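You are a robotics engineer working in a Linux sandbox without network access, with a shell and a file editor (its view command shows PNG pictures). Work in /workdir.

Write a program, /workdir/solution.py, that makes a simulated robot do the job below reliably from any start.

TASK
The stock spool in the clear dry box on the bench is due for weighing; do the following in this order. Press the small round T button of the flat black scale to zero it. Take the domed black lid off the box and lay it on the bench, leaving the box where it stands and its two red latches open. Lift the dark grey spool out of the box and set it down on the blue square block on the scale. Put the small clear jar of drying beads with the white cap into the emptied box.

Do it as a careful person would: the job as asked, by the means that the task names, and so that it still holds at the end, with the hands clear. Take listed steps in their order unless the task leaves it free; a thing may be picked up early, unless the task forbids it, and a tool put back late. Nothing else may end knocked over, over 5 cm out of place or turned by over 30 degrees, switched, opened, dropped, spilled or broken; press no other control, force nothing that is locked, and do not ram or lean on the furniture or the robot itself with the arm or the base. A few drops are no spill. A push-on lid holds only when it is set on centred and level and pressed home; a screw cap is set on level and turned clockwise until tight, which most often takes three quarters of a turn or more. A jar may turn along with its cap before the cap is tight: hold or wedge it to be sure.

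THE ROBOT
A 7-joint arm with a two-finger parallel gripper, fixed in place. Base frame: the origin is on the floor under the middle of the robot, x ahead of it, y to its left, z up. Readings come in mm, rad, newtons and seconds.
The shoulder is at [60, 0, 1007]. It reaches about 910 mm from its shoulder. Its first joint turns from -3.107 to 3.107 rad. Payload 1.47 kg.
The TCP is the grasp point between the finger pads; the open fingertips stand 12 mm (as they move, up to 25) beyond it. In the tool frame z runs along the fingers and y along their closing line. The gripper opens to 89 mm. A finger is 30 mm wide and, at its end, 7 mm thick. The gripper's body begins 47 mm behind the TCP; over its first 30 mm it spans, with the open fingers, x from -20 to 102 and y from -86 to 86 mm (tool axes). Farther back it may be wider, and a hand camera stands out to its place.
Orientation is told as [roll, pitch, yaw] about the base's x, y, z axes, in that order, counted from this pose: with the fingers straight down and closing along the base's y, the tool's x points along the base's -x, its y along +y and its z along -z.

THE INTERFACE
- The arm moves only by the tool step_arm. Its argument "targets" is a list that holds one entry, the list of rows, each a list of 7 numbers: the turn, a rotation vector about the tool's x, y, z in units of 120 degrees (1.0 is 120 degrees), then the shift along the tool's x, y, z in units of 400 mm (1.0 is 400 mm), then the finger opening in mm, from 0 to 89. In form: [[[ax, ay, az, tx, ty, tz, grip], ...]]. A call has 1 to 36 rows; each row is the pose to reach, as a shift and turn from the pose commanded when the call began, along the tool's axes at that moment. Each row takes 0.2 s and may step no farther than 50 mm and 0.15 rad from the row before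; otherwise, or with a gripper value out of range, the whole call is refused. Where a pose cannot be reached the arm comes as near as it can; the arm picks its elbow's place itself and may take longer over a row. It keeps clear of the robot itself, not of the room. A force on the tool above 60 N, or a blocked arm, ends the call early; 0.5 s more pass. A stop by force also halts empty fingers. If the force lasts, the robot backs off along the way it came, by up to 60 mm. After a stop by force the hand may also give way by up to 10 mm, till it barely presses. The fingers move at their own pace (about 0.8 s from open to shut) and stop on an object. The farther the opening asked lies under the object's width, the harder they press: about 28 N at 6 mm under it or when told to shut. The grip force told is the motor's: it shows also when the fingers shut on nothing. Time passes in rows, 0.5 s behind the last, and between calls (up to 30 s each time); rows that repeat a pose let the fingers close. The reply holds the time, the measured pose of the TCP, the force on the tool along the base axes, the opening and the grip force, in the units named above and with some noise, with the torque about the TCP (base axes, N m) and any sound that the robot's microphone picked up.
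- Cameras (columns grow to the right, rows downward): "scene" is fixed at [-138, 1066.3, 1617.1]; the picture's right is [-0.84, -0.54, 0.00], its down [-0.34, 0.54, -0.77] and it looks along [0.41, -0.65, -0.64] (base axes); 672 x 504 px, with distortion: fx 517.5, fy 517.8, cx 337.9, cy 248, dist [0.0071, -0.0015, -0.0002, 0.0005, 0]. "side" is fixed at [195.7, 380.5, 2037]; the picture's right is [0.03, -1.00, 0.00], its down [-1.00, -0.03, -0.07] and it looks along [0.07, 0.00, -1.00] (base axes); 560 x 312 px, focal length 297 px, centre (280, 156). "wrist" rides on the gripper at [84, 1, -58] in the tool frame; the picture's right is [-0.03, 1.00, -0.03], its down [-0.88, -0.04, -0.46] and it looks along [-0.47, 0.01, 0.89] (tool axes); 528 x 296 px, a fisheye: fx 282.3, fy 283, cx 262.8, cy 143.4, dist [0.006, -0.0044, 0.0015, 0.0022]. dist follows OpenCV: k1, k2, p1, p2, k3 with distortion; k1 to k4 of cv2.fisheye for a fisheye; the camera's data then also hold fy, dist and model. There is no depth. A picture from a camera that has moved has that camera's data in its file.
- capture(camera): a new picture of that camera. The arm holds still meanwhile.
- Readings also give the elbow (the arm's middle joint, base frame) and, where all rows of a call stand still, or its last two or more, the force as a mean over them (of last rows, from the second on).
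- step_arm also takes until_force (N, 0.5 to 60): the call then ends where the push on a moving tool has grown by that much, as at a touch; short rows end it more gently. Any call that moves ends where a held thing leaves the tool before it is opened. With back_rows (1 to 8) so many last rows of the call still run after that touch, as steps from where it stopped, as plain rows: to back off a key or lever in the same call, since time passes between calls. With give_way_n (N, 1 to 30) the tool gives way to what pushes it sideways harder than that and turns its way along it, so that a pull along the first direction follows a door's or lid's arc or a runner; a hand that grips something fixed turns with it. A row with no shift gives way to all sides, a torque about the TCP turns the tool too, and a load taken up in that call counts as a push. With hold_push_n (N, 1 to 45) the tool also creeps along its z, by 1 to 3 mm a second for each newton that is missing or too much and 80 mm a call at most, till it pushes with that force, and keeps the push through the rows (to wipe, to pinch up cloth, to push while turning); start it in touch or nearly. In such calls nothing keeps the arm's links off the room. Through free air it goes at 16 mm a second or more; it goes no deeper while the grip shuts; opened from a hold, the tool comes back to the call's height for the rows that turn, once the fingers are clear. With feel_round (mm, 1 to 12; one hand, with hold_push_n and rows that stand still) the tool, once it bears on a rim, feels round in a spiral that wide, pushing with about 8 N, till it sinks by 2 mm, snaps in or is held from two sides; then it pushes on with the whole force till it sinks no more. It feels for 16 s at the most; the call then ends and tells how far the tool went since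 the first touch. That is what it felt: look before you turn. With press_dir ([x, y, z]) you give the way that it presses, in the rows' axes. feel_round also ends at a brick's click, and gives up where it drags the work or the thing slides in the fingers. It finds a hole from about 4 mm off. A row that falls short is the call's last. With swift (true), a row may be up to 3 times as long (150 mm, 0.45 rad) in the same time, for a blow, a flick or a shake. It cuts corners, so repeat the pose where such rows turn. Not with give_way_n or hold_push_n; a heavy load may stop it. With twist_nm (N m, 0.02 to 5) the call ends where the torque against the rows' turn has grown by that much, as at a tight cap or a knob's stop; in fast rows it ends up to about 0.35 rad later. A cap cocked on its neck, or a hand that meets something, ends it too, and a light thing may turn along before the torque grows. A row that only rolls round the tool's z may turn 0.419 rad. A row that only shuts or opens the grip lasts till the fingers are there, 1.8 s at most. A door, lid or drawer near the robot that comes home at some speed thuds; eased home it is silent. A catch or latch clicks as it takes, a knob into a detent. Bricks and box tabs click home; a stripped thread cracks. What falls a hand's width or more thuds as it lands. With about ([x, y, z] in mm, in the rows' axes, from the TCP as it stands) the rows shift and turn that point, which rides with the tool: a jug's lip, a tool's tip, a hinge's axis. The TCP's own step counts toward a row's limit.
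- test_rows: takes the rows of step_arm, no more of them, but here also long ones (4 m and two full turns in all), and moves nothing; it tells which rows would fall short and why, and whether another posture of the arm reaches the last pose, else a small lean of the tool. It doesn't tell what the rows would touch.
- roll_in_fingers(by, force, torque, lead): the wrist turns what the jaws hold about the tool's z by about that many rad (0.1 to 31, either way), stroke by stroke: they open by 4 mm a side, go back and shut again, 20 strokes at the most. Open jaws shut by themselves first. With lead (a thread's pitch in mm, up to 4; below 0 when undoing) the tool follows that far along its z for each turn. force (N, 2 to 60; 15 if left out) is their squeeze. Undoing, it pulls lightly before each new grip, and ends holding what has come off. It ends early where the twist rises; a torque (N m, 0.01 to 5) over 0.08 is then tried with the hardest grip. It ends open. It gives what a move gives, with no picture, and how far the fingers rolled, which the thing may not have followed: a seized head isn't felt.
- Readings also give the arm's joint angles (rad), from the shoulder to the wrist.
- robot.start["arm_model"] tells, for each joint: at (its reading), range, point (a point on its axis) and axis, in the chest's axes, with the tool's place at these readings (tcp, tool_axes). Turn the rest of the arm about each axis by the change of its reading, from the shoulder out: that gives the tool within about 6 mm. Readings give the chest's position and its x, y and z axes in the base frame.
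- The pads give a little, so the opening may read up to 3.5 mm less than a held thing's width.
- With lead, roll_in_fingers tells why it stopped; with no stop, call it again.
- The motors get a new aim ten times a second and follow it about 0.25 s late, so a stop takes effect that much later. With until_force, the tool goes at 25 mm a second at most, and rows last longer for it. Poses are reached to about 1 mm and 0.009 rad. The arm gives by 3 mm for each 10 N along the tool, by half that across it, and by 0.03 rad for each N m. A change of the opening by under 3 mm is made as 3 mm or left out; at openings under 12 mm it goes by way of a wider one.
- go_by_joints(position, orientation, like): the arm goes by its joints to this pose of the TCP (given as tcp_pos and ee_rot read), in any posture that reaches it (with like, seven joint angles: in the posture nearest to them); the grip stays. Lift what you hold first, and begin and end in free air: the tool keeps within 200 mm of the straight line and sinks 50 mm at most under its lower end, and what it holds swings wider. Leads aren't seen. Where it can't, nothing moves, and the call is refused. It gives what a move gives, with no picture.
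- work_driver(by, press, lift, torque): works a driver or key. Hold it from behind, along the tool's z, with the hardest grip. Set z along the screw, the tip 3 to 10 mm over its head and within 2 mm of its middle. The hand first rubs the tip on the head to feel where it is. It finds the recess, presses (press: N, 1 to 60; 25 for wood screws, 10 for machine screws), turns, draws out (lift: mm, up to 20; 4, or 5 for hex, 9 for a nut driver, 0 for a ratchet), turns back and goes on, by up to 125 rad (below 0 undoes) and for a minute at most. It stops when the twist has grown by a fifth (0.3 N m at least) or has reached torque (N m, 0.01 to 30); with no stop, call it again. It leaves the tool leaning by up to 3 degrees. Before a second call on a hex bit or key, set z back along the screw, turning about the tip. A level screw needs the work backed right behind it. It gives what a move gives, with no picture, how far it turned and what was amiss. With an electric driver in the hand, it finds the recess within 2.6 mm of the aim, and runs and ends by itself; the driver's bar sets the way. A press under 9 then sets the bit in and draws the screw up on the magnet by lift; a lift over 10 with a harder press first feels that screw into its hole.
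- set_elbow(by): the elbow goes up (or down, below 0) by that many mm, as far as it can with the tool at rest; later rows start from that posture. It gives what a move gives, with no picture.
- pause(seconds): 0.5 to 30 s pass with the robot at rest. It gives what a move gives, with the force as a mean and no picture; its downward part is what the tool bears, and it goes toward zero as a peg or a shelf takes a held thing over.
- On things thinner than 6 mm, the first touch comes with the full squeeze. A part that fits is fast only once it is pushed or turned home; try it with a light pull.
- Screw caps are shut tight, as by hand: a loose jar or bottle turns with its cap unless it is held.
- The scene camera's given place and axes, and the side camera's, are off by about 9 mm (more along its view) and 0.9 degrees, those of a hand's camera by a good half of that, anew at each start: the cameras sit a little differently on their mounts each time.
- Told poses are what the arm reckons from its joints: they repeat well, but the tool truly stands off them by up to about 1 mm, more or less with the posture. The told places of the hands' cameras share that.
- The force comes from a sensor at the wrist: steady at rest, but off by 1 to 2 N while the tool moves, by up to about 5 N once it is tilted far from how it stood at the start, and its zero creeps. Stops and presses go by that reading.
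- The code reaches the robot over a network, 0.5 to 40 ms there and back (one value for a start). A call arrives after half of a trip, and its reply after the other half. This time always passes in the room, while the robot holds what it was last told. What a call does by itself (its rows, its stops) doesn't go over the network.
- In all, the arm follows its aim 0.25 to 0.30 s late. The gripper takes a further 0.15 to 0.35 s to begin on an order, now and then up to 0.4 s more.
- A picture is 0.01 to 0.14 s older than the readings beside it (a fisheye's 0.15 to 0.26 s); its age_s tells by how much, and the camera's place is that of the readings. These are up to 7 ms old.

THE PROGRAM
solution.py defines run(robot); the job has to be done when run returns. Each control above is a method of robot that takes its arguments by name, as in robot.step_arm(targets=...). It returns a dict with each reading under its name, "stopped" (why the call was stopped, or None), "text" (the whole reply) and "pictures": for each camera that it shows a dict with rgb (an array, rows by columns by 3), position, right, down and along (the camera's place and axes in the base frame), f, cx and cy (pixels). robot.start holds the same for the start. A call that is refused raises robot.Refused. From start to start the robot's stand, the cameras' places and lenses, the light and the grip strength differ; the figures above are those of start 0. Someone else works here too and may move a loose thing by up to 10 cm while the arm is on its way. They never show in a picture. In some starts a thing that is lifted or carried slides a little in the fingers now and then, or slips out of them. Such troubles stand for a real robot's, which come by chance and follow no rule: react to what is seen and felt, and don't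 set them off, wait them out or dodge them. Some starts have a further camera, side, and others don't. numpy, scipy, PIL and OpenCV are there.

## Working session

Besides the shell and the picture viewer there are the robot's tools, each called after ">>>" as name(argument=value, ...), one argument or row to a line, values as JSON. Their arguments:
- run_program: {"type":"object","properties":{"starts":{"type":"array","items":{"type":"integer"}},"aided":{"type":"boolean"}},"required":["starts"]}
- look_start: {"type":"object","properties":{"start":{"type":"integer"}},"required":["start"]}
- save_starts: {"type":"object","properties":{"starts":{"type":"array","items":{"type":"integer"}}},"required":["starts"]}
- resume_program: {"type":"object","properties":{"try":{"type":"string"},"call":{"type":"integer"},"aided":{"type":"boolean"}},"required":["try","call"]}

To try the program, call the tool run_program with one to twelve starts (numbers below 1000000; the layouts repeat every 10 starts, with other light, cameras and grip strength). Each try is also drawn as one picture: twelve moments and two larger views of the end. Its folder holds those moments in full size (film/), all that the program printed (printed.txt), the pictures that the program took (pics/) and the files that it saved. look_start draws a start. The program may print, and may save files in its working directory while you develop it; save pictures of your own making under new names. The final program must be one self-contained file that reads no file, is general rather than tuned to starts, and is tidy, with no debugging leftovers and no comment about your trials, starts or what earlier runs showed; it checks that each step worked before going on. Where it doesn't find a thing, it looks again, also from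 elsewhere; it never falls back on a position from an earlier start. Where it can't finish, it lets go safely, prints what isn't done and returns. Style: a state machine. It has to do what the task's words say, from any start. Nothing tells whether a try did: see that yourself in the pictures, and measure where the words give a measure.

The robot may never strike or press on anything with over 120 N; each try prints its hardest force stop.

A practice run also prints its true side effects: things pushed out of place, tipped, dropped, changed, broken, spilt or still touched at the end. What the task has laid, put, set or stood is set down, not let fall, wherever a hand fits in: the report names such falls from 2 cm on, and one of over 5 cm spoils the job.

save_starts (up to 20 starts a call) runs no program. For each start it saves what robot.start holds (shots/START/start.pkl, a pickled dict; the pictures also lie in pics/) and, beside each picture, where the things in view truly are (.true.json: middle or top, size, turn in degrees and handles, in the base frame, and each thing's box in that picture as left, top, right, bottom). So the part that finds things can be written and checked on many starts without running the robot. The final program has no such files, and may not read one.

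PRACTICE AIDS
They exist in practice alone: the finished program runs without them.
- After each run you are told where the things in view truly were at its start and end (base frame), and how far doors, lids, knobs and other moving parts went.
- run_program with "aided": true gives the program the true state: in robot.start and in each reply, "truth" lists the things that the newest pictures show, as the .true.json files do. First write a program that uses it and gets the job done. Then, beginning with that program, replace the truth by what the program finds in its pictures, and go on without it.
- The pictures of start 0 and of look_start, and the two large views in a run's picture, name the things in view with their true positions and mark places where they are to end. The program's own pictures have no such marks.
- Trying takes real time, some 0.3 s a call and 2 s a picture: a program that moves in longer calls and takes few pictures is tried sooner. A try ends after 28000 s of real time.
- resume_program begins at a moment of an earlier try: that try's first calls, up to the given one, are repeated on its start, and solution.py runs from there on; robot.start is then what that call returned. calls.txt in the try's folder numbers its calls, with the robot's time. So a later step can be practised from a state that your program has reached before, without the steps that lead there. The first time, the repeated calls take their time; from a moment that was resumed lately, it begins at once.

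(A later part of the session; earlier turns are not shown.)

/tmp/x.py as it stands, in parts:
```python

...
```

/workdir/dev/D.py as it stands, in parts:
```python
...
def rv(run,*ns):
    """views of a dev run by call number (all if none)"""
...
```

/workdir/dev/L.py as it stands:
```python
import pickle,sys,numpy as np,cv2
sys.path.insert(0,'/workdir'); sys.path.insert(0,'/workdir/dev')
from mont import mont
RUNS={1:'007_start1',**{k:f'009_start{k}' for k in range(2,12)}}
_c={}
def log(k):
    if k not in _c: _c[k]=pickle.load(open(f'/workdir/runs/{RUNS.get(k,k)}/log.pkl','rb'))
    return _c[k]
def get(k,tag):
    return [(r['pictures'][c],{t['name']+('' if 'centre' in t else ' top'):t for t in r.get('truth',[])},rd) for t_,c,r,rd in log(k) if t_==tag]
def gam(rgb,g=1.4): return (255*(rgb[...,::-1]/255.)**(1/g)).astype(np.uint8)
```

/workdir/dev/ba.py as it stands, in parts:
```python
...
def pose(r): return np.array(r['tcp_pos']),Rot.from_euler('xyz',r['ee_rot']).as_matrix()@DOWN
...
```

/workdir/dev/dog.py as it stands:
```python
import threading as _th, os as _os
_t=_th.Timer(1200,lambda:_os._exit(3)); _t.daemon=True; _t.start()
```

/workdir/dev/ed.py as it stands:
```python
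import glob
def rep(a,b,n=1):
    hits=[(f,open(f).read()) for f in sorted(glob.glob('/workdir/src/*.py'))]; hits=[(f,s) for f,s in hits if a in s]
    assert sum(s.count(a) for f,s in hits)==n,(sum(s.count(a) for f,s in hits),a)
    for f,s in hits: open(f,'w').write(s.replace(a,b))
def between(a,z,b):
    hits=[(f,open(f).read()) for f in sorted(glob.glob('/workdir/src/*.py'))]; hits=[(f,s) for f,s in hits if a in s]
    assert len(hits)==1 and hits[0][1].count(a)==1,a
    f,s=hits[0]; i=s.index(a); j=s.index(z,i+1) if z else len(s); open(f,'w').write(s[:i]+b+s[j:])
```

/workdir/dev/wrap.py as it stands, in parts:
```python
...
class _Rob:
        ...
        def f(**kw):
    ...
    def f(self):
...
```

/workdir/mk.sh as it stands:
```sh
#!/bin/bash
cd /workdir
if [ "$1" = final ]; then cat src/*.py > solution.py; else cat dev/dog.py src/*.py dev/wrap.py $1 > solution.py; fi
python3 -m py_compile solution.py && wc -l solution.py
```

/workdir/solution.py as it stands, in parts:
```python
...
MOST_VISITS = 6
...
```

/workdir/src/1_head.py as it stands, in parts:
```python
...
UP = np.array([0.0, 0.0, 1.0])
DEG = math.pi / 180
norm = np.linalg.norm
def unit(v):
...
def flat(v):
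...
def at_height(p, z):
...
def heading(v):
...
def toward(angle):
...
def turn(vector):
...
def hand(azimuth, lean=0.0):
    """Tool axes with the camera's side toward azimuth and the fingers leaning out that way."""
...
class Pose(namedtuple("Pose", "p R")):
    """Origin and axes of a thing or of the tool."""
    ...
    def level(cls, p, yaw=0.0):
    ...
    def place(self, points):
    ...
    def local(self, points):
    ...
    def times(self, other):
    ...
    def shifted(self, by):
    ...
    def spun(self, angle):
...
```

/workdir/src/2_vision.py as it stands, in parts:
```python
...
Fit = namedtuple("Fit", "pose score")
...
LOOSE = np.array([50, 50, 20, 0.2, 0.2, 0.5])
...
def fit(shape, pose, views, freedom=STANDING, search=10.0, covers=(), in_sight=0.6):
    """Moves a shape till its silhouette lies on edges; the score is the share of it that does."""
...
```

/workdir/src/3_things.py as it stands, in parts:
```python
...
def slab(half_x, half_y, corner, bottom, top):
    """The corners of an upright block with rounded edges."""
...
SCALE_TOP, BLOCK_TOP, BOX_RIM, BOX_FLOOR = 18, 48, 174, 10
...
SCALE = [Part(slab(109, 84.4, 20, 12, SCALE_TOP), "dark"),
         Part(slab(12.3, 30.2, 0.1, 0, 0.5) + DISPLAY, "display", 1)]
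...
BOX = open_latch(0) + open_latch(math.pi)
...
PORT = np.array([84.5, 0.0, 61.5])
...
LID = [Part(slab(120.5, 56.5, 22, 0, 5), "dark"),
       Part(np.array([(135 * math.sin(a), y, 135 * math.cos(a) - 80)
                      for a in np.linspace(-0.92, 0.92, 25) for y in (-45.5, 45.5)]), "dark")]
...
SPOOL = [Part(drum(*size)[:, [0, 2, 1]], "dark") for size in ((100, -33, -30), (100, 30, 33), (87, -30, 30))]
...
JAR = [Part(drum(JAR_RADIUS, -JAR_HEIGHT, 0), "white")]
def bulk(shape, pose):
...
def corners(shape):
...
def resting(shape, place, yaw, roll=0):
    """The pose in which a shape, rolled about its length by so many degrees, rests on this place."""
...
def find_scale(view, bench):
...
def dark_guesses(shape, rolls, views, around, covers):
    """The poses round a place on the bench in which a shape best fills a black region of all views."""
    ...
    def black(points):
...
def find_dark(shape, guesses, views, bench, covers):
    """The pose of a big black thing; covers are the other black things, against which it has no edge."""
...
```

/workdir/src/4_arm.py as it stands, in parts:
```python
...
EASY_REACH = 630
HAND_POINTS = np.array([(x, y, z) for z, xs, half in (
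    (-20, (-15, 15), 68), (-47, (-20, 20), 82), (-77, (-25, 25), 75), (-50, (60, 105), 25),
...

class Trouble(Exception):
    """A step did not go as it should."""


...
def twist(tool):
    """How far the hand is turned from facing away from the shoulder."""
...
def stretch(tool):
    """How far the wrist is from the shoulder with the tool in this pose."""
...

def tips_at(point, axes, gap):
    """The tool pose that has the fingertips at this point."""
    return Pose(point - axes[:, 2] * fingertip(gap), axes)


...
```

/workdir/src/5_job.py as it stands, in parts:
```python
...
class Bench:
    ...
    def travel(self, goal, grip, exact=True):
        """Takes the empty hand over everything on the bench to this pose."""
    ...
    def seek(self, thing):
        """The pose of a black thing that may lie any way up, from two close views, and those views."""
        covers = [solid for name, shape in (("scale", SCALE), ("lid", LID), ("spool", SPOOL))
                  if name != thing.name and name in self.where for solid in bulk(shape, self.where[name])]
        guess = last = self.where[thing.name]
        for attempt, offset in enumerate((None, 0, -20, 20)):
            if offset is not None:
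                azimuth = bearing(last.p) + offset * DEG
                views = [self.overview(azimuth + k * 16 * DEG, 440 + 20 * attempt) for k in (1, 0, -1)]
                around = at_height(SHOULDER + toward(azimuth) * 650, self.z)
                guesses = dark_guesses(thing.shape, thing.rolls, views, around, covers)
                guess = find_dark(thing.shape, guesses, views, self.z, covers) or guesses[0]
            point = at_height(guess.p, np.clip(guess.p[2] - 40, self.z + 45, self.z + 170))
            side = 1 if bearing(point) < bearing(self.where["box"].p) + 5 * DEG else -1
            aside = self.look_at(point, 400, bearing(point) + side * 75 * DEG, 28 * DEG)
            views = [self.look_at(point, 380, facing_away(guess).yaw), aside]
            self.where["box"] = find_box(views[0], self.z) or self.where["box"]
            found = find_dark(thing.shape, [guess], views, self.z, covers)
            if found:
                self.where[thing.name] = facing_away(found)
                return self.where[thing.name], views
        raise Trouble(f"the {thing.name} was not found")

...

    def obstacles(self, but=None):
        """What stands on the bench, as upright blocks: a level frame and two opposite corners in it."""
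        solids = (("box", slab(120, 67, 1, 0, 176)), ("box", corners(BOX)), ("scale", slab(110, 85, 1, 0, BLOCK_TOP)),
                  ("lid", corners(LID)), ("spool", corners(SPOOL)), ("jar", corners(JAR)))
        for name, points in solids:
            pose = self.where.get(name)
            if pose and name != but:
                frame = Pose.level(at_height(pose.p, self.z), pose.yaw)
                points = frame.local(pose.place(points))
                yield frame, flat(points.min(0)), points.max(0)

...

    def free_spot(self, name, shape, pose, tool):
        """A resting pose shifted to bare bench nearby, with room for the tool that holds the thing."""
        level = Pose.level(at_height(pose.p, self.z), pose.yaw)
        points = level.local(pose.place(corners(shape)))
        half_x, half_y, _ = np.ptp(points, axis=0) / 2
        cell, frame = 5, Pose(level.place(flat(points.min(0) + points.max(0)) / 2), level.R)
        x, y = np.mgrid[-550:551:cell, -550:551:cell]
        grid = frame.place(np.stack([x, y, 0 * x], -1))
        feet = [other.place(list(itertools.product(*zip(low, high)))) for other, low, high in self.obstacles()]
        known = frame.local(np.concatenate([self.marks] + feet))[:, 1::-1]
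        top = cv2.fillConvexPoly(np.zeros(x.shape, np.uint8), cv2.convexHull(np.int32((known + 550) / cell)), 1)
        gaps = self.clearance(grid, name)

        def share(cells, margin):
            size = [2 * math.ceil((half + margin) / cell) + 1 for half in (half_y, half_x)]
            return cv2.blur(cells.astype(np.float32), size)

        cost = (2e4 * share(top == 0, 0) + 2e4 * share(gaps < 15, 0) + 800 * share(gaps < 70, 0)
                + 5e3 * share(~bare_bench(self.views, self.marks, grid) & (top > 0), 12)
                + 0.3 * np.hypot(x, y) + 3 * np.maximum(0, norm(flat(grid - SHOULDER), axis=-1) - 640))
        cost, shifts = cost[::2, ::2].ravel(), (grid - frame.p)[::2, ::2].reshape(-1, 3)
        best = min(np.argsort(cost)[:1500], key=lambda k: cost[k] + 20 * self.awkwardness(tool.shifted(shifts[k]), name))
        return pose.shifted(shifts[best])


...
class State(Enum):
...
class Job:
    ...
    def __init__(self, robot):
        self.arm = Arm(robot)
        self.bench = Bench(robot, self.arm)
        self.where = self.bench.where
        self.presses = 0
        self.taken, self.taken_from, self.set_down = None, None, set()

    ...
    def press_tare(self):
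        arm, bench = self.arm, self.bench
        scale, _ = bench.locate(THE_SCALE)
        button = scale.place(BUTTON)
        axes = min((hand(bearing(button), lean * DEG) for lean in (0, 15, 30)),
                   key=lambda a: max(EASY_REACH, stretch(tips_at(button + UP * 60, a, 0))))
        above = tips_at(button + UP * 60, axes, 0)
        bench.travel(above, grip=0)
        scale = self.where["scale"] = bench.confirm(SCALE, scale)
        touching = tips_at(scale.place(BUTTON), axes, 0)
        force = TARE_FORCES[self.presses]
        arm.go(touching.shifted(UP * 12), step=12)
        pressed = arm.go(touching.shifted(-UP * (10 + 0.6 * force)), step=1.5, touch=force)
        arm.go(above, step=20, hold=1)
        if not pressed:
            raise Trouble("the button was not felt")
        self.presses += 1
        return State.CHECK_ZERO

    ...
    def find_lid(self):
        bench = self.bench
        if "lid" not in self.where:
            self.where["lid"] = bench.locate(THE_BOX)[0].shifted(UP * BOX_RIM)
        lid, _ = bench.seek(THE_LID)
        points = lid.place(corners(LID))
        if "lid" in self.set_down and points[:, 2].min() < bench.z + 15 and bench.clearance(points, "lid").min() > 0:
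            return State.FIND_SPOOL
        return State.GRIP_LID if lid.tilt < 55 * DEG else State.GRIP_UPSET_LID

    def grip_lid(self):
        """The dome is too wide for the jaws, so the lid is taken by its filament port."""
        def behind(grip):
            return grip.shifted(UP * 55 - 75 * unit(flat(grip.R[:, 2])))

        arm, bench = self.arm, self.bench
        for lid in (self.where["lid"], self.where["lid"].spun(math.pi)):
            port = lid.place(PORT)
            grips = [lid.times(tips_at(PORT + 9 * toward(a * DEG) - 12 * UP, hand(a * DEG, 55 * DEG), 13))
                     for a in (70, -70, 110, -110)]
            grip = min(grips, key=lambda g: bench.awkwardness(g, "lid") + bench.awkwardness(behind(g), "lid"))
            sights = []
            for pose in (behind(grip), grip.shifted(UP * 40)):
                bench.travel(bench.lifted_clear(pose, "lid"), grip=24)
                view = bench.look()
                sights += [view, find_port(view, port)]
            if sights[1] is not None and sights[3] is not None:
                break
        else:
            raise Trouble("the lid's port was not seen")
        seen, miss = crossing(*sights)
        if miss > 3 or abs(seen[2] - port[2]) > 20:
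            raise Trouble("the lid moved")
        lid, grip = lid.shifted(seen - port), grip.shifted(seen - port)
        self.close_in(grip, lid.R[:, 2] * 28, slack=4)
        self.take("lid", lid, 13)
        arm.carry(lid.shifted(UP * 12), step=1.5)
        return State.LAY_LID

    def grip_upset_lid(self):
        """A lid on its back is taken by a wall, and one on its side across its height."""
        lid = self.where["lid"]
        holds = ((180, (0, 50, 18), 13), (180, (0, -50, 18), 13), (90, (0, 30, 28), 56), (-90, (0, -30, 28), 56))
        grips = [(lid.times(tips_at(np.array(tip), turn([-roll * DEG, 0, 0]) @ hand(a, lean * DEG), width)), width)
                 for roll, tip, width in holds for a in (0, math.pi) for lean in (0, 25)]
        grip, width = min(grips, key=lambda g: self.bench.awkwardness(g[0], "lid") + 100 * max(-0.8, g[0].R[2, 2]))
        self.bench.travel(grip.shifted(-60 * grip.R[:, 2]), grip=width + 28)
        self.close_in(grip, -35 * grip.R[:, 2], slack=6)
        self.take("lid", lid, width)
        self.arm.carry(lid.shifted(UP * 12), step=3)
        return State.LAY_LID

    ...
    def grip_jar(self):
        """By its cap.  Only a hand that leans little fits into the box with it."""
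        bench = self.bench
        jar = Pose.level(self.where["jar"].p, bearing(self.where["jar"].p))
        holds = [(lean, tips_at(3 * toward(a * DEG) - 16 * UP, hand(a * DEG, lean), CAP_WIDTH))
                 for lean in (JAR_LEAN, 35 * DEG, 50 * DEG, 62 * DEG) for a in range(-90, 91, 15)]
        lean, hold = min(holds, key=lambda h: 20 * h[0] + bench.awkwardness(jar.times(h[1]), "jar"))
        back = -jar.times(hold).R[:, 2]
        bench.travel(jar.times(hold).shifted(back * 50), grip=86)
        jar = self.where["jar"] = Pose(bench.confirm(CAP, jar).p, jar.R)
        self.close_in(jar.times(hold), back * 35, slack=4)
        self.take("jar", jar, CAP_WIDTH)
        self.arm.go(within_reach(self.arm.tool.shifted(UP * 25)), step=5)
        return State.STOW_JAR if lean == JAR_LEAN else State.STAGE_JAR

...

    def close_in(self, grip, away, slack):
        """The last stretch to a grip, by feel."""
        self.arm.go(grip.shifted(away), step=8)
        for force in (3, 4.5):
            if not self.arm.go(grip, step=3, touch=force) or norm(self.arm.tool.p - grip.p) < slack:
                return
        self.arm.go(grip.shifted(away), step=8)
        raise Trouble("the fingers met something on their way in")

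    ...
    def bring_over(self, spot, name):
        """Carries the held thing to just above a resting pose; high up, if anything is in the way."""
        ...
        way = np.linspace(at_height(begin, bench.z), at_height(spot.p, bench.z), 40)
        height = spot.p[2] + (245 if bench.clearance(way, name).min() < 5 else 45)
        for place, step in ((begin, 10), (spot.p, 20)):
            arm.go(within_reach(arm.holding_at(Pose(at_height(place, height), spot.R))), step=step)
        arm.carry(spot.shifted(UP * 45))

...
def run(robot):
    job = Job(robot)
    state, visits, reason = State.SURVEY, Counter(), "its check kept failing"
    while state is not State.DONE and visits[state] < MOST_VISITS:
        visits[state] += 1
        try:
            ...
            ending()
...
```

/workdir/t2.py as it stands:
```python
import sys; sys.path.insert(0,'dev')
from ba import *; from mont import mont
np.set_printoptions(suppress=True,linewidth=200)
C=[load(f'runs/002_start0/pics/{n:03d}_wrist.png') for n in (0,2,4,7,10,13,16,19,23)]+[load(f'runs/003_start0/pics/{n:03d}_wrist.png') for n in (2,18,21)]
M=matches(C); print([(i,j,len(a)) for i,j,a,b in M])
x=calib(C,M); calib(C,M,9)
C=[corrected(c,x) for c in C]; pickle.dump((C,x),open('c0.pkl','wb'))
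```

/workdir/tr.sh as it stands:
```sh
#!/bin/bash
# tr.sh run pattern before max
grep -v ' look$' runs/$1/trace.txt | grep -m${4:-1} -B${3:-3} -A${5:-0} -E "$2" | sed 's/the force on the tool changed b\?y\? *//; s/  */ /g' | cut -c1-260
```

```bash
cd /workdir && cat > /tmp/e.py <<'E'
import sys; sys.path.insert(0,'dev')
from ed import *
between('''    guesses = []
    for height, yaw, roll in''','def find_dark','''    def best_place(pose):
        likely = shifts[np.argsort(black(pose.place(middle) + shifts))[-300:]]
        inside, outside = (black(pose.place(middle + size * probes) + likely) for size in (0.8, 1.3))
        score = inside - 0.6 * outside
        return Fit(pose.shifted(likely[np.argmax(score), 0]), score.max())

    guesses = []
    for height, roll in itertools.product(range(0, 201, 40), rolls):
        tries = [best_place(resting(shape, around + UP * height, yaw * DEG, roll)) for yaw in range(0, 180, 15)]
        guesses += ranked(tries)[:3]
    return [guess.pose for guess in ranked(guesses)]


''')
between('''        if black > 0.55 and''','def cap_guesses','''        height = points[:, 2].min() - bench
        if black > 0.55 and height > -10:
            fits.append(Fit(guess, found.score - 0.002 * min(abs(height), 50)))
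    return best_of(fits, 0.55)


''')
between('def best_of(',None,'''def ranked(fits):
    return sorted(fits, key=lambda f: -f.score)


def best_of(fits, least):
    return next((f.pose for f in ranked(fits) if f.score >= least), None)

''')
E
python3 /tmp/e.py && python3 dev/t2.py; cat > dev/t3.py <<'E'
import sys; sys.path.insert(0,'dev')
from D import *
for k in (12,13,14,16,17,19,20):
    vs=rv(f'016_start{k}','find_spool'); a,b=vs[1],vs[2]; z=a.z; t=b.T['filament spool']; yaw=heading(b.tool.R[:,1])+math.pi/2
    sc=find_scale(rv(f'016_start{k}','press_tare')[0],z); tl=b.T['rear dry box lid']
    cov=bulk(SCALE,sc)+bulk(LID,Pose.level(at_height(tl['centre'],z),(tl['yaw']+90)*DEG))
    p=find_dark(SPOOL,[Pose.level(np.array(t['centre'])+6,yaw)],[b,a],z,cov)
    q=find_dark(SPOOL,dark_guesses(SPOOL,(0,90),[b,a],at_height(tl['centre'],z),cov),[b,a],z,cov)
    print(k,p and (np.round(p.p-t['centre'],1),round(fit(SPOOL,p,[b,a],LOOSE,8,cov).score,2)),q and np.round(q.p-t['centre'],1))
E
python3 dev/t3.py
```

```text
0 onbox 0.83 0.86 28.0 174 [-16. -10.  40.] (array([-22.,  -5.,  41.]), 15, 0.68) 0.5 3.8
1 onbox 0.81 0.83 29.0 0 [  2. -14.  -1.] (array([ 1., -1., -0.]), 1, 0.97) 0.5 3.6
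2 onbox 0.78 0.85 63.0 12 [ 56. -29.  27.] None 0.5 3.5
3 onbox 0.81 0.84 158.0 86 [-22. -16. -67.] (array([ 1.,  2., -1.]), 83, 0.89) 0.5 3.7
4 onbox 0.84 0.88 28.0 179 [ 7. -9. 40.] (array([ 1., -1.,  0.]), 178, 0.91) 0.5 3.9
5 onbox 0.81 0.85 223.0 8 [ -4. -12.   5.] (array([-0., -0.,  1.]), 7, 0.93) 0.5 3.8
6 onbox 0.82 0.87 29.0 0 [-4. -2. -1.] (array([ 1., -0., -0.]), 2, 0.99) 0.5 3.8
7 onbox 0.76 0.85 50.0 106 [  1. -33.   0.] (array([ 1.,  1., -6.]), 108, 0.77) 0.5 4.0
12 (array([-1. ,  0.9, -1.2]), 0.7) [-1.   1.1 -1.3]
13 (array([-0.7,  0.7, -1.7]), 0.71) None
14 (array([-0.3, -0.9, -1.7]), 0.69) [-0.1 -0.7 -1.7]
16 (array([-0.3,  0.2, -0.8]), 0.8) None
17 (array([-0.6,  1. , -1.3]), 0.87) None
19 (array([-0.2,  1.1, -2.2]), 0.71) None
20 (array([-0.3,  0.3, -0.3]), 0.7) [-0.2  0.2 -0.2]
```

```bash
cd /workdir && cat > /tmp/e.py <<'E'
import sys; sys.path.insert(0,'dev')
from ed import *
between('HAND_POINTS = np.array','class Trouble','''

''')
rep('''def tips_at(point''','''def hand_points(gap):
    """Points on the outside of fingers, camera and wrist at this opening, in the tool's axes."""
    sections = ((-20, (-15, 15), 24 + gap / 2), (-47, (-20, 20), 38 + gap / 2), (-77, (-25, 25), 35 + gap / 2),
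                (-50, (60, 105), 25), (-110, (-42, 0, 42), 42), (-160, (-45, 0, 45), 45),
                (-210, (-50, 0, 50), 50), (-260, (-50, 0, 50), 50))
    return np.array([(x, y, z) for z, xs, half in sections for x in xs for y in np.linspace(-half, half, 7)])


def tips_at(point''')
between('    def obstacles(self','    def free_spot(self','''    def obstacles(self, *but):
        """What stands on the bench, as upright blocks: a level frame and two opposite corners in it."""
        solids = {"box": slab(120, 67, 1, 0, BOX_RIM + 2), "latches": corners(BOX), "lid": corners(LID),
                  "scale": slab(110, 85, 1, 0, BLOCK_TOP), "spool": corners(SPOOL), "jar": corners(JAR)}
        for name, points in solids.items():
            pose = self.where.get("box" if name == "latches" else name)
            if pose and name not in but:
                frame = Pose.level(at_height(pose.p, self.z), pose.yaw)
                points = frame.local(pose.place(points))
                yield frame, flat(points.min(0)), points.max(0)

    def clearance(self, points, *but):
        """How far each of these points is from the nearest thing on the bench."""
        return np.min([norm(frame.local(points) - np.clip(frame.local(points), low, high), axis=-1)
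                       for frame, low, high in self.obstacles(*but)], axis=0)

    def room(self, tool, gap, but):
        """How far the hand, in this pose and with this opening, is from the bench and the other things."""
        points = tool.place(hand_points(gap))
        return min(self.clearance(points, but).min(), points[:, 2].min() - self.z)

    def awkwardness(self, tool, gap, but):
        """Near zero for a tool pose that is in reach, clear of things and easy on the wrist."""
        return (2 * max(0, stretch(tool) - EASY_REACH) + max(0, 12 - self.room(tool, gap, but)) ** 2
                + abs(twist(tool)) + 100 * max(0, abs(twist(tool)) - 110 * DEG))

    def lifted_clear(self, tool, gap, but):
        """The tool pose, raised as far as it has to be to touch nothing."""
        poses = [tool.shifted(UP * d) for d in range(0, 300, 10)]
        return next((pose for pose in poses if self.room(pose, gap, but) > 8), poses[-1])

''')
rep('''        best = min(np.argsort(cost)[:1500], key=lambda k: cost[k] + 20 * self.awkwardness(tool.shifted(shifts[k]), name))''',
'''        best = min(np.argsort(cost)[:800],
                   key=lambda k: cost[k] + 20 * self.awkwardness(tool.shifted(shifts[k]), self.arm.gap + 13, name))''')
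rep('bench.awkwardness(jar.times(h[1]), "jar")','bench.awkwardness(jar.times(h[1]), 86, "jar")')
rep('''            found = find_dark(thing.shape, [guess], views, self.z, covers)''','''            guesses = [Pose(at_height(guess.p, z), guess.R @ turn([flip, 0, 0]))
                       for z in np.arange(guess.p[2], self.z - 25, -30) for flip in (0, math.pi)]
            found = find_dark(thing.shape, guesses, views, self.z, covers)''')
between('''        points = lid.place(corners(LID))
        if "lid" in self.set_down''','''            sights = []''','''        points = lid.place(corners(LID))
        if points[:, 2].min() < bench.z + 15 and bench.clearance(points, "lid", "latches").min() > 0:
            if "lid" in self.set_down:
                return State.FIND_SPOOL
            if self.visits[State.FIND_LID] == MOST_VISITS:
                print("The lid fell onto the bench and could not be set down anew.")
                return State.FIND_SPOOL
        return State.GRIP_LID if lid.tilt < 55 * DEG else State.GRIP_UPSET_LID

    def grip_lid(self):
        """The dome is too wide for the jaws, so the lid is taken by its filament port.

        It hangs level best between fingers that close nearly along its length.
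        """
        def behind(tool):
            return tool.shifted(UP * 55 - 75 * unit(flat(tool.R[:, 2])))

        def cost(tool):
            return (bench.awkwardness(tool, 24, "lid") + 0.2 * bench.awkwardness(behind(tool), 24, "lid")
                    + 30 * abs(tool.R[:, 1] @ self.where["lid"].R[:, 1]))

        arm, bench = self.arm, self.bench
        holds = [tips_at(PORT + 9 * toward(side * a * DEG) - depth * UP, hand(side * a * DEG, lean * DEG), 13)
                 for a, lean, depth in ((70, 55, 12), (110, 55, 12), (45, 50, 13), (0, 45, 21)) for side in (1, -1)]
        for lid in (self.where["lid"], self.where["lid"].spun(math.pi)):
            port, grip = lid.place(PORT), min((lid.times(hold) for hold in holds), key=cost)
''')
rep('''bench.travel(bench.lifted_clear(pose, "lid"), grip=24)''','''bench.travel(bench.lifted_clear(pose, 24, "lid"), grip=24, exact=False)''')
rep('''        self.close_in(grip, lid.R[:, 2] * 28, slack=4)''','''        self.need_room(grip, 24, "lid")
        self.close_in(grip, lid.R[:, 2] * 28, slack=4)''')
between('''        holds = ((180, (0, 50, 18)''','''        self.bench.travel(grip.shifted(-60''','''        holds = [(180, (x, y, 18), 13) for x in (0, -45, 45) for y in (50, -50)]
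        holds += [(90, (0, 30, 28), 56), (-90, (0, -30, 28), 56)]
        grips = [(lid.times(tips_at(np.array(tip), turn([-roll * DEG, 0, 0]) @ hand(a, lean * DEG), width)), width)
                 for roll, tip, width in holds for a in (0, math.pi) for lean in (0, 25, 45)]
        grip, width = min((g for g in grips if g[0].R[2, 2] < -0.5),
                          key=lambda g: self.bench.awkwardness(g[0], g[1] + 28, "lid") + 0.3 * norm(g[0].p - lid.p))
        self.need_room(grip, width + 28, "lid")
''')
rep('''    def close_in(self''','''    def need_room(self, grip, gap, name):
        if self.bench.room(grip, gap, name) <= 0:
            raise Trouble(f"the hand has no room at the {name}")

    def close_in(self''')
rep('''        height = spot.p[2] + (245 if bench.clearance(way, name).min() < 5 else 45)
''','''        blocked = bench.clearance(way, name, "latches").min() < 5
        height = max(begin[2], spot.p[2] + (242 if blocked else 45))
''')
rep('''        self.presses = 0
''','''        self.visits = Counter()
''')
rep('''        self.presses += 1
''','')
rep('TARE_FORCES[self.presses]','TARE_FORCES[self.visits[State.CHECK_ZERO]]')
rep('''    state, visits, reason = State.SURVEY, Counter(), "its check kept failing"
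    while state is not State.DONE and visits[state] < MOST_VISITS:
        visits[state] += 1''','''    state, reason = State.SURVEY, "its check kept failing"
    while state is not State.DONE and job.visits[state] < MOST_VISITS:
        job.visits[state] += 1''')
E
python3 /tmp/e.py && (cat dev/inj.py; echo "_SEED=0; _DROPS={'lid':1}; _SPAN['lid']=(80,290)") > /tmp/x.py; ./mk.sh /tmp/x.py
```

```text
1348 solution.py
```

>>> run_program(
  starts=[0,1,2,3,4,6,7],
  aided=true,
)

```text
start 0: the program ran to its end; ended at 246 s after 159 calls; force stops 0; side effects: none; picture: runs/018_start0/film.png
truly, at the start (base frame, mm): kitchen scale tare button middle [568.0, 154.0, 872.0], slid to -0.0 (shut 0.0, open 2.0); rear dry box middle [242.0, 579.0, 940.0], turned -41.0 degrees; filament spool middle [242.0, 579.0, 961.0], turned 49.0 degrees; weighing riser top [599.0, 290.0, 901.0], turned -63.0 degrees; desiccant jar middle [21.0, 705.0, 917.0], turned -41.0 degrees; rear dry box lid middle [242.0, 579.0, 1056.0], turned -41.0 degrees; rear dry box right latch middle [302.0, 527.0, 1033.0], turned to 60.0 degrees (shut 0.0, open 60.0); rear dry box left latch middle [182.0, 631.0, 1033.0], turned to 60.0 degrees (shut 0.0, open 60.0); jar lid middle [21.0, 705.0, 977.0], turned -41.0 degrees
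truly, at the end (base frame, mm): kitchen scale tare button middle [568.0, 154.0, 872.0], slid to -0.0 (shut 0.0, open 2.0); rear dry box middle [242.0, 579.0, 940.0], turned -41.0 degrees; filament spool middle [596.0, 287.0, 1001.0], turned 49.0 degrees; weighing riser top [599.0, 290.0, 901.0], turned -63.0 degrees; desiccant jar middle [243.0, 578.0, 929.0], turned 4.0 degrees; rear dry box top [242.0, 579.0, 863.0], turned -41.0 degrees; rear dry box left latch middle [182.0, 631.0, 1033.0], turned to 60.0 degrees (shut 0.0, open 60.0); rear dry box right latch middle [302.0, 527.0, 1033.0], turned to 60.0 degrees (shut 0.0, open 60.0); jar lid middle [243.0, 578.0, 989.0], turned 4.0 degrees; rear dry box lid middle [407.0, 417.0, 882.0], turned -41.0 degrees; sanding block middle [406.0, 721.0, 868.0], turned -22.0 degrees; nail brush middle [306.0, 824.0, 870.0], turned -105.0 degrees; printed clip middle [491.0, 616.0, 861.0], turned 153.0 degrees; sponge middle [164.0, 856.0, 869.0]
truly, parts that move: kitchen scale tare button slides from 0 (shut) to 2 (open) mm: -0 at the start, -0 to 1.1 on the way, -0 at the end; rear dry box right latch turns from 0 (shut) to 60 (open) degrees: 60 at the start, 60 to 60 on the way, 60 at the end; rear dry box left latch turns from 0 (shut) to 60 (open) degrees: 60 at the start, 60 to 60 on the way, 60 at the end; tool drawer slides from 0 (shut) to 380 (open) mm: 36.1 at the start, 36.1 to 36.1 on the way, 36.1 at the end; dryer heat dial turns from -50 (shut) to 50 (open) degrees: -50 at the start, -50 to -50 on the way, -50 at the end; dryer start key slides from 0 (shut) to 2 (open) mm: -0 at the start, -0 to -0 on the way, -0 at the end
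TROUBLE lay_lid Slipped('injected')

start 1: the program ran to its end; ended at 142 s after 98 calls; force stops 0; side effects: drybox3 lid was dropped, not set down; picture: runs/018_start1/film.png
truly, at the start (base frame, mm): kitchen scale tare button middle [545.0, 60.0, 867.0], slid to -0.0 (shut 0.0, open 2.0); rear dry box middle [304.0, 538.0, 935.0], turned -52.0 degrees; filament spool middle [304.0, 538.0, 956.0], turned 39.0 degrees; weighing riser top [604.0, 148.0, 896.0], turned -42.0 degrees; desiccant jar middle [110.0, 703.0, 912.0], turned -52.0 degrees; rear dry box right latch middle [353.0, 475.0, 1028.0], turned to 60.0 degrees (shut 0.0, open 60.0); rear dry box lid middle [304.0, 538.0, 1051.0], turned -52.0 degrees
truly, at the end (base frame, mm): kitchen scale tare button middle [545.0, 60.0, 867.0], slid to -0.0 (shut 0.0, open 2.0); rear dry box middle [304.0, 538.0, 935.0], turned -52.0 degrees; filament spool middle [305.0, 538.0, 956.0], turned -138.0 degrees; weighing riser top [604.0, 148.0, 896.0], turned -42.0 degrees; desiccant jar middle [110.0, 703.0, 912.0], turned -52.0 degrees; rear dry box right latch middle [353.0, 475.0, 1028.0], turned to 60.0 degrees (shut 0.0, open 60.0); rear dry box lid middle [373.0, 475.0, 1003.0], turned -52.0 degrees; rear dry box left latch middle [256.0, 601.0, 1028.0], turned to 60.0 degrees (shut 0.0, open 60.0); jar lid middle [110.0, 703.0, 972.0], turned -52.0 degrees; printed clip middle [509.0, 526.0, 856.0], turned 111.0 degrees
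truly, parts that move: kitchen scale tare button slides from 0 (shut) to 2 (open) mm: -0 at the start, -0 to 1.9 on the way, -0 at the end; rear dry box right latch turns from 0 (shut) to 60 (open) degrees: 60 at the start, 60 to 60 on the way, 60 at the end; rear dry box left latch turns from 0 (shut) to 60 (open) degrees: 60 at the start, 60 to 60 on the way, 60 at the end; dryer start key slides from 0 (shut) to 2 (open) mm: -0 at the start, -0 to -0 on the way, -0 at the end; tool drawer slides from 0 (shut) to 380 (open) mm: 27.5 at the start, 27.5 to 27.5 on the way, 27.5 at the end; spares drawer slides from 0 (shut) to 380 (open) mm: 0 at the start, 0 to 0 on the way, 0 at the end; dryer heat dial turns from -50 (shut) to 50 (open) degrees: -50 at the start, -50 to -50 on the way, -50 at the end
Not done: laying the lid on the bench, setting the spool on the block, putting the jar into the box (the hand has no room at the lid).
TROUBLE lay_lid Slipped('injected') | TROUBLE grip_upset_lid Trouble('the hand has no room at the lid') | TROUBLE grip_upset_lid Trouble('the hand has no room at the lid') | TROUBLE grip_upset_lid Trouble('the hand has no room at the lid') | TROUBLE grip_upset_lid Trouble('the hand has no room at the lid') | TROUBLE grip_upset_lid Trouble('the hand has no room at the lid')

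start 2: the program ran to its end; ended at 270 s after 182 calls; force stops 0; side effects: drybox3 lid was dropped, not set down; picture: runs/018_start2/film.png
truly, at the start (base frame, mm): kitchen scale tare button middle [589.0, 100.0, 874.0], slid to -0.0 (shut 0.0, open 2.0); rear dry box middle [319.0, 562.0, 942.0], turned -48.0 degrees; filament spool middle [319.0, 562.0, 962.0], turned 42.0 degrees; weighing riser top [643.0, 222.0, 902.0], turned 15.0 degrees; desiccant jar middle [115.0, 716.0, 919.0], turned -48.0 degrees; rear dry box right latch middle [372.0, 503.0, 1035.0], turned to 60.0 degrees (shut 0.0, open 60.0)
truly, at the end (base frame, mm): kitchen scale tare button middle [589.0, 100.0, 874.0], slid to -0.0 (shut 0.0, open 2.0); rear dry box middle [319.0, 562.0, 942.0], turned -48.0 degrees; filament spool middle [649.0, 226.0, 1003.0], turned -139.0 degrees; weighing riser top [643.0, 222.0, 902.0], turned 15.0 degrees; desiccant jar middle [320.0, 562.0, 930.0], turned -2.0 degrees; rear dry box right latch middle [372.0, 503.0, 1035.0], turned to 59.5 degrees (shut 0.0, open 60.0); rear dry box left latch middle [266.0, 622.0, 1035.0], turned to 60.0 degrees (shut 0.0, open 60.0); jar lid middle [320.0, 562.0, 990.0], turned -2.0 degrees; rear dry box lid middle [480.0, 399.0, 883.0], turned -7.0 degrees; printed clip middle [521.0, 606.0, 863.0], turned 163.0 degrees; nail brush middle [359.0, 770.0, 872.0], turned -43.0 degrees; sanding block middle [494.0, 685.0, 870.0], turned 2.0 degrees; sponge middle [277.0, 846.0, 871.0]
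truly, parts that move: kitchen scale tare button slides from 0 (shut) to 2 (open) mm: -0 at the start, -0 to 0.6 on the way, -0 at the end; rear dry box right latch turns from 0 (shut) to 60 (open) degrees: 60 at the start, 59.5 to 60 on the way, 59.5 at the end; rear dry box left latch turns from 0 (shut) to 60 (open) degrees: 60 at the start, 60 to 60 on the way, 60 at the end; tool drawer slides from 0 (shut) to 380 (open) mm: 0 at the start, 0 to 0 on the way, 0 at the end; spares drawer slides from 0 (shut) to 380 (open) mm: 0 at the start, 0 to 0 on the way, 0 at the end; dryer heat dial turns from -50 (shut) to 50 (open) degrees: -50 at the start, -50 to -50 on the way, -50 at the end; dryer start key slides from 0 (shut) to 2 (open) mm: -0 at the start, -0 to -0 on the way, -0 at the end
TROUBLE lay_lid Slipped('injected')

start 3: the program ran to its end; ended at 254 s after 160 calls; force stops 0; side effects: none; picture: runs/018_start3/film.png
truly, at the start (base frame, mm): kitchen scale tare button middle [598.0, 102.0, 866.0], slid to -0.0 (shut 0.0, open 2.0); rear dry box middle [304.0, 549.0, 934.0], turned -45.0 degrees; filament spool middle [304.0, 549.0, 954.0], turned 45.0 degrees; weighing riser top [642.0, 230.0, 894.0], turned 98.0 degrees; desiccant jar middle [92.0, 691.0, 911.0], turned -45.0 degrees
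truly, at the end (base frame, mm): kitchen scale tare button middle [598.0, 102.0, 866.0], slid to -0.0 (shut 0.0, open 2.0); rear dry box middle [304.0, 549.0, 934.0], turned -45.0 degrees; filament spool middle [639.0, 226.0, 995.0], turned 45.0 degrees; weighing riser top [643.0, 230.0, 894.0], turned 98.0 degrees; desiccant jar middle [305.0, 548.0, 922.0], turned 2.0 degrees; rear dry box left latch middle [248.0, 605.0, 1026.0], turned to 60.0 degrees (shut 0.0, open 60.0); rear dry box right latch middle [360.0, 493.0, 1026.0], turned to 60.0 degrees (shut 0.0, open 60.0); jar lid middle [305.0, 548.0, 982.0], turned 2.0 degrees; rear dry box lid middle [458.0, 381.0, 875.0], turned -46.0 degrees; printed clip middle [512.0, 547.0, 855.0], turned -18.0 degrees; sanding block middle [513.0, 653.0, 862.0], turned -29.0 degrees; sponge middle [247.0, 824.0, 863.0]; nail brush middle [420.0, 794.0, 864.0], turned -114.0 degrees
truly, parts that move: kitchen scale tare button slides from 0 (shut) to 2 (open) mm: -0 at the start, -0 to 1.2 on the way, -0 at the end; rear dry box right latch turns from 0 (shut) to 60 (open) degrees: 60 at the start, 60 to 60 on the way, 60 at the end; rear dry box left latch turns from 0 (shut) to 60 (open) degrees: 60 at the start, 60 to 60 on the way, 60 at the end; tool drawer slides from 0 (shut) to 380 (open) mm: 0 at the start, 0 to 0 on the way, 0 at the end; spares drawer slides from 0 (shut) to 380 (open) mm: 65.1 at the start, 65.1 to 65.1 on the way, 65.1 at the end; dryer heat dial turns from -50 (shut) to 50 (open) degrees: -50 at the start, -50 to -50 on the way, -50 at the end
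TROUBLE lay_lid Slipped('injected')

start 4: the program ran to its end; ended at 266 s after 169 calls; force stops 0; side effects: drybox3 lid was dropped, not set down; picture: runs/018_start4/film.png
truly, at the start (base frame, mm): kitchen scale tare button middle [581.0, 161.0, 860.0], slid to -0.0 (shut 0.0, open 2.0); rear dry box middle [302.0, 619.0, 928.0], turned -47.0 degrees; filament spool middle [302.0, 619.0, 949.0], turned 43.0 degrees; weighing riser top [628.0, 286.0, 889.0], turned 112.0 degrees; desiccant jar middle [96.0, 768.0, 905.0], turned -47.0 degrees; rear dry box right latch middle [356.0, 560.0, 1021.0], turned to 60.0 degrees (shut 0.0, open 60.0); rear dry box lid middle [302.0, 619.0, 1044.0], turned -47.0 degrees; rear dry box left latch middle [248.0, 677.0, 1021.0], turned to 60.0 degrees (shut 0.0, open 60.0)
truly, at the end (base frame, mm): kitchen scale tare button middle [581.0, 161.0, 860.0], slid to -0.0 (shut 0.0, open 2.0); rear dry box middle [302.0, 619.0, 928.0], turned -47.0 degrees; filament spool middle [627.0, 285.0, 989.0], turned 42.0 degrees; weighing riser top [628.0, 286.0, 889.0], turned 112.0 degrees; desiccant jar middle [297.0, 615.0, 912.0], turned -2.0 degrees; rear dry box left latch middle [248.0, 677.0, 1021.0], turned to 60.0 degrees (shut 0.0, open 60.0); rear dry box right latch middle [356.0, 560.0, 1021.0], turned to 60.0 degrees (shut 0.0, open 60.0); jar lid middle [292.0, 610.0, 972.0], turned -2.0 degrees; rear dry box lid middle [441.0, 430.0, 870.0], turned 142.0 degrees; printed clip middle [487.0, 588.0, 849.0], turned -171.0 degrees; nail brush middle [381.0, 827.0, 858.0], turned -139.0 degrees; sanding block middle [498.0, 744.0, 856.0], turned -34.0 degrees
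truly, parts that move: kitchen scale tare button slides from 0 (shut) to 2 (open) mm: -0 at the start, -0 to 1 on the way, -0 at the end; rear dry box right latch turns from 0 (shut) to 60 (open) degrees: 60 at the start, 60 to 60 on the way, 60 at the end; rear dry box left latch turns from 0 (shut) to 60 (open) degrees: 60 at the start, 60 to 60 on the way, 60 at the end; tool drawer slides from 0 (shut) to 380 (open) mm: 67 at the start, 67 to 67 on the way, 67 at the end; dryer heat dial turns from -50 (shut) to 50 (open) degrees: -50 at the start, -50 to -50 on the way, -50 at the end
TROUBLE lay_lid Slipped('injected')

start 6: the program ran to its end; ended at 269 s after 171 calls; force stops 0; side effects: drybox3 lid was dropped, not set down; picture: runs/018_start6/film.png
truly, at the start (base frame, mm): kitchen scale tare button middle [640.0, 185.0, 874.0], slid to -0.0 (shut 0.0, open 2.0); rear dry box middle [318.0, 613.0, 942.0], turned -42.0 degrees; filament spool middle [318.0, 613.0, 963.0], turned 49.0 degrees; weighing riser top [683.0, 307.0, 903.0], turned 90.0 degrees; desiccant jar middle [98.0, 742.0, 919.0], turned -42.0 degrees; rear dry box right latch middle [377.0, 560.0, 1035.0], turned to 60.0 degrees (shut 0.0, open 60.0); rear dry box lid middle [318.0, 613.0, 1058.0], turned -42.0 degrees; rear dry box left latch middle [259.0, 666.0, 1035.0], turned to 60.0 degrees (shut 0.0, open 60.0)
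truly, at the end (base frame, mm): kitchen scale tare button middle [640.0, 185.0, 874.0], slid to -0.0 (shut 0.0, open 2.0); rear dry box middle [319.0, 612.0, 942.0], turned -42.0 degrees; filament spool middle [680.0, 302.0, 1003.0], turned 49.0 degrees; weighing riser top [683.0, 307.0, 903.0], turned 90.0 degrees; desiccant jar middle [315.0, 607.0, 926.0], turned 10.0 degrees; rear dry box top [319.0, 612.0, 865.0], turned -42.0 degrees; rear dry box left latch middle [259.0, 665.0, 1035.0], turned to 60.0 degrees (shut 0.0, open 60.0); rear dry box right latch middle [378.0, 559.0, 1036.0], turned to 58.0 degrees (shut 0.0, open 60.0); jar lid middle [310.0, 602.0, 986.0], turned 10.0 degrees; rear dry box lid middle [483.0, 437.0, 884.0], turned -20.0 degrees; sanding block middle [466.0, 749.0, 870.0], turned 20.0 degrees; printed clip middle [515.0, 665.0, 863.0], turned -17.0 degrees; nail brush middle [411.0, 822.0, 872.0], turned -137.0 degrees
truly, parts that move: kitchen scale tare button slides from 0 (shut) to 2 (open) mm: -0 at the start, -0 to 1.2 on the way, -0 at the end; rear dry box right latch turns from 0 (shut) to 60 (open) degrees: 60 at the start, 57.8 to 60 on the way, 58 at the end; rear dry box left latch turns from 0 (shut) to 60 (open) degrees: 60 at the start, 60 to 60 on the way, 60 at the end; tool drawer slides from 0 (shut) to 380 (open) mm: 0 at the start, 0 to 0 on the way, 0 at the end; spares drawer slides from 0 (shut) to 380 (open) mm: 0 at the start, 0 to 0 on the way, 0 at the end; dryer heat dial turns from -50 (shut) to 50 (open) degrees: -50 at the start, -50 to -50 on the way, -50 at the end
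TROUBLE lay_lid Slipped('injected')

start 7: the program ran to its end; ended at 138 s after 101 calls; force stops 0; side effects: none; picture: runs/018_start7/film.png
truly, at the start (base frame, mm): kitchen scale tare button middle [635.0, 170.0, 875.0], slid to -0.0 (shut 0.0, open 2.0); rear dry box middle [305.0, 592.0, 943.0], turned -41.0 degrees; filament spool middle [305.0, 592.0, 963.0], turned 50.0 degrees; weighing riser top [652.0, 300.0, 903.0], turned -144.0 degrees; desiccant jar middle [83.0, 717.0, 920.0], turned -41.0 degrees; rear dry box top [305.0, 592.0, 866.0], turned -41.0 degrees; rear dry box lid middle [305.0, 592.0, 1059.0], turned -41.0 degrees; rear dry box left latch middle [245.0, 644.0, 1036.0], turned to 60.0 degrees (shut 0.0, open 60.0); rear dry box right latch middle [365.0, 540.0, 1036.0], turned to 60.0 degrees (shut 0.0, open 60.0); jar lid middle [83.0, 717.0, 980.0], turned -41.0 degrees
truly, at the end (base frame, mm): kitchen scale tare button middle [635.0, 170.0, 875.0], slid to -0.0 (shut 0.0, open 2.0); rear dry box middle [305.0, 592.0, 943.0], turned -41.0 degrees; filament spool middle [305.0, 592.0, 963.0], turned -163.0 degrees; weighing riser top [652.0, 300.0, 903.0], turned -144.0 degrees; desiccant jar middle [83.0, 717.0, 920.0], turned -41.0 degrees; rear dry box top [305.0, 592.0, 866.0], turned -41.0 degrees; rear dry box right latch middle [366.0, 540.0, 1036.0], turned to 60.0 degrees (shut 0.0, open 60.0); rear dry box lid middle [377.0, 529.0, 1013.0], turned -41.0 degrees; rear dry box left latch middle [245.0, 644.0, 1036.0], turned to 60.0 degrees (shut 0.0, open 60.0); jar lid middle [83.0, 717.0, 980.0], turned -41.0 degrees
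truly, parts that move: kitchen scale tare button slides from 0 (shut) to 2 (open) mm: -0 at the start, -0 to 1.5 on the way, -0 at the end; rear dry box left latch turns from 0 (shut) to 60 (open) degrees: 60 at the start, 60 to 60 on the way, 60 at the end; rear dry box right latch turns from 0 (shut) to 60 (open) degrees: 60 at the start, 60 to 60 on the way, 60 at the end; tool drawer slides from 0 (shut) to 380 (open) mm: 0 at the start, 0 to 0 on the way, 0 at the end; spares drawer slides from 0 (shut) to 380 (open) mm: 0 at the start, 0 to 0 on the way, 0 at the end; dryer heat dial turns from -50 (shut) to 50 (open) degrees: -50 at the start, -50 to -50 on the way, -50 at the end
Not done: laying the lid on the bench, setting the spool on the block, putting the jar into the box (the hand has no room at the lid).
TROUBLE lay_lid Slipped('injected') | TROUBLE grip_upset_lid Trouble('the hand has no room at the lid') | TROUBLE grip_upset_lid Trouble('the hand has no room at the lid') | TROUBLE grip_upset_lid Trouble('the hand has no room at the lid') | TROUBLE grip_upset_lid Trouble('the hand has no room at the lid') | TROUBLE grip_upset_lid Trouble('the hand has no room at the lid')
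```

```bash
cd /workdir && for k in 0 3; do ./tr.sh 018_start$k injected 2 1 2; done; for k in 2 4 6; do echo == $k; ./tr.sh 018_start$k injected 2 1 70 | grep -E 'lid (in hand|moved)|STATE'; done; tail -n 12 runs/013_start*/printed.txt | cut -c1-200 | grep -i -E '==>|slip|left'; grep -i -h -E 'slip|left the' runs/01[34]_*/trace.txt runs/009_*/printed.txt | cut -c1-220 | head
```

```text
 66 91.4 [ 316 621 1160] st 564 F [0.9, -0.1, -1.0] g 12.8 [lid in hand [-41. -79. 7.] tilt 4]
 67 93.2 [ 315 620 1160] st 564 F [0.7, 0.0, 1.0] g 21.2 <lid moved [ 15. 7. -50.] tilt 19.0>
TROUBLE lay_lid Slipped('injected')
STATE find_lid
 68 95.2 [ 362 400 1276] st 626 F [1.3, 0.2, 1.5] g 88.4 
 67 99.4 [ 393 571 1154] st 562 F [0.8, -0.6, -1.8] g 12.9 [lid in hand [-42. -77. 5.] tilt 3]
 68 101.2 [ 393 571 1154] st 563 F [0.8, -0.5, -0.3] g 21.3 <lid moved [ 13. 13. -46.] tilt 6.0>
TROUBLE lay_lid Slipped('injected')
STATE find_lid
 69 103.2 [ 429 363 1261] st 630 F [0.4, -0.6, -0.1] g 88.5 <lid moved [1. 2. 0.] tilt 10.0>
== 2
 71 98.2 [ 478 495 1160] st 575 F [0.3, -0.5, -1.9] g 12.9 [lid in hand [-39. -79. 6.] tilt 0]
 72 99.9 [ 478 495 1160] st 575 F [0.5, -0.3, -0.2] g 20.7 <lid moved [ 78. -52. -242.] tilt 0.0>
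STATE find_lid
STATE grip_lid
 103 141.6 [491 475 932] st 408 F [0.9, 0.3, -1.4] g 12.9 [lid in hand [-60. 60. -13.] tilt 0]
STATE lay_lid
 104 143.5 [489 475 964] st 409 F [0.7, 0.4, -1.4] g 12.9 [lid in hand [-59. 60. -13.] tilt 1]
 105 144.2 [479 477 965] st 404 F [0.8, 0.6, -1.5] g 12.9 [lid in hand [-59. 60. -13.] tilt 2]
 106 144.9 [480 477 964] st 405 F [0.6, 0.3, -1.4] g 12.9 [lid in hand [-59. 60. -13.] tilt 2]
 107 149.4 [480 476 921] st 400 F [0.6, 0.2, -0.8] g 12.6 u3 row 20: [lid in hand [-60. 59. -14.] tilt 1]
STATE find_lid
STATE find_spool
STATE grip_spool
STATE set_spool
STATE find_spool
STATE find_jar
== 4
 65 91.6 [ 433 582 1148] st 588 F [-0.3, 0.8, -2.1] g 13.3 [lid in hand [-48. -78. 23.] tilt 9]
 66 93.1 [ 433 581 1149] st 587 F [-0.3, 0.5, -0.7] g 20.5 thud <lid moved [ 66. -42. -227.] tilt 180.0>
STATE find_lid
STATE grip_upset_lid
 93 134.2 [470 470 917] st 575 F [-0.2, 0.7, -2.3] g 16.7 [lid in hand [ 1. -47. 34.] tilt 179]
STATE lay_lid
 94 136.0 [470 471 948] st 581 F [0.1, 1.0, -2.0] g 16.7 [lid in hand [ 0. -47. 34.] tilt 180]
 95 137.5 [478 400 948] st 537 F [-0.1, 0.9, -1.7] g 16.7 [lid in hand [ 1. -47. 34.] tilt 179]
 96 138.2 [479 401 949] st 539 F [0.1, 0.9, -2.1] g 16.7 [lid in hand [ 0. -48. 35.] tilt 179]
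 97 142.8 [477 401 905] st 525 F [-0.5, 0.7, -1.2] g 16.7 u3 row 20: [lid in hand [ 0. -47. 35.] tilt 179]
STATE find_lid
STATE find_spool
STATE grip_spool
STATE set_spool
STATE find_spool
STATE find_jar
STATE grip_jar
== 6
 67 101.4 [ 470 550 1160] st 621 F [-0.9, -0.8, -3.9] g 12.7 [lid in hand [-36. -79. 4.] tilt 2]
 68 103.2 [ 470 550 1161] st 621 F [-1.0, -0.6, -1.9] g 20.0 thud <lid moved [ 94. -14. -239.] tilt 2.0>
STATE find_lid
STATE grip_lid
 98 144.3 [536 552 929] st 601 F [-0.3, -0.7, 0.5] g 12.7 <lid moved [0. 0. 2.] tilt 2.0>
 99 146.7 [536 552 940] st 603 F [-0.9, -1.1, -3.6] g 12.7 [lid in hand [-59. -60. -17.] tilt 1]
STATE lay_lid
 100 148.4 [533 555 965] st 606 F [-0.4, -0.8, -3.5] g 12.7 [lid in hand [-59. -60. -17.] tilt 3]
 101 149.6 [516 508 967] st 567 F [-0.5, -0.7, -3.2] g 12.7 [lid in hand [-59. -60. -17.] tilt 3]
 102 150.4 [517 509 965] st 567 F [-0.8, -0.3, -3.1] g 12.7 [lid in hand [-59. -60. -17.] tilt 3]
 103 155.1 [517 507 921] st 559 F [-0.3, -0.7, -1.5] g 12.4 u3 row 21: [lid in hand [-59. -60. -16.] tilt 1]
STATE find_lid
STATE find_spool
STATE grip_spool
STATE set_spool
STATE find_spool
STATE find_jar
STATE grip_jar
==> runs/013_start10/printed.txt <==
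==> runs/013_start2/printed.txt <==
==> runs/013_start9/printed.txt <==
TROUBLE lay_lid Slipped('it slipped out of the fingers') | TROUBLE grip_lid Trouble("the lid's port was not seen")
   57 74.3 [ 436  592 1158] st 593 F [0.9, 0.8, 1.6] g 0.0  row 4: the held thing left the tool; th    [lid in hand [-57. -81. 106.] tilt 0]
TROUBLE lay_lid Slipped('it slipped out of the fingers')
lifted reach 626 err [ -0.2  -0.7 -12. ] 0.002 51.6 [357.9, 670.6, 1122.2] F [-0.7, 0.0, -0.6] M [0.03, -0.12, -0.03] gap 0.0 18.5 q [ 0.9  0.7  0.7  1.  -0.8  1.2  0.7] stopped in row 4: the held thing left the tool; th
lifted reach 610 err [ 0.1 -0.2 -0.1] 0.004 50.3 [354.4, 650.6, 1148.1] F [0.1, 0.2, -0.1] M [-0.02, 0.04, -0.04] gap 0.0 22.6 q [-1.6 -0.5  2.6  1.1  0.1  1.   0.2] stopped in row 6: the held thing left the tool; the co
lifted reach 581 err [   8.    92.8 -113.1] 0.000 116.4 [120.3, 664.8, 1098.6] F [0.4, 0.6, 1.1] M [-0.14, 0.06, 0.02] gap 50.0 0.0 q [-1.2 -0.4  2.5  1.3  0.3  1.1 -0.2] stopped in row 6: the held thing left the tool; t
```

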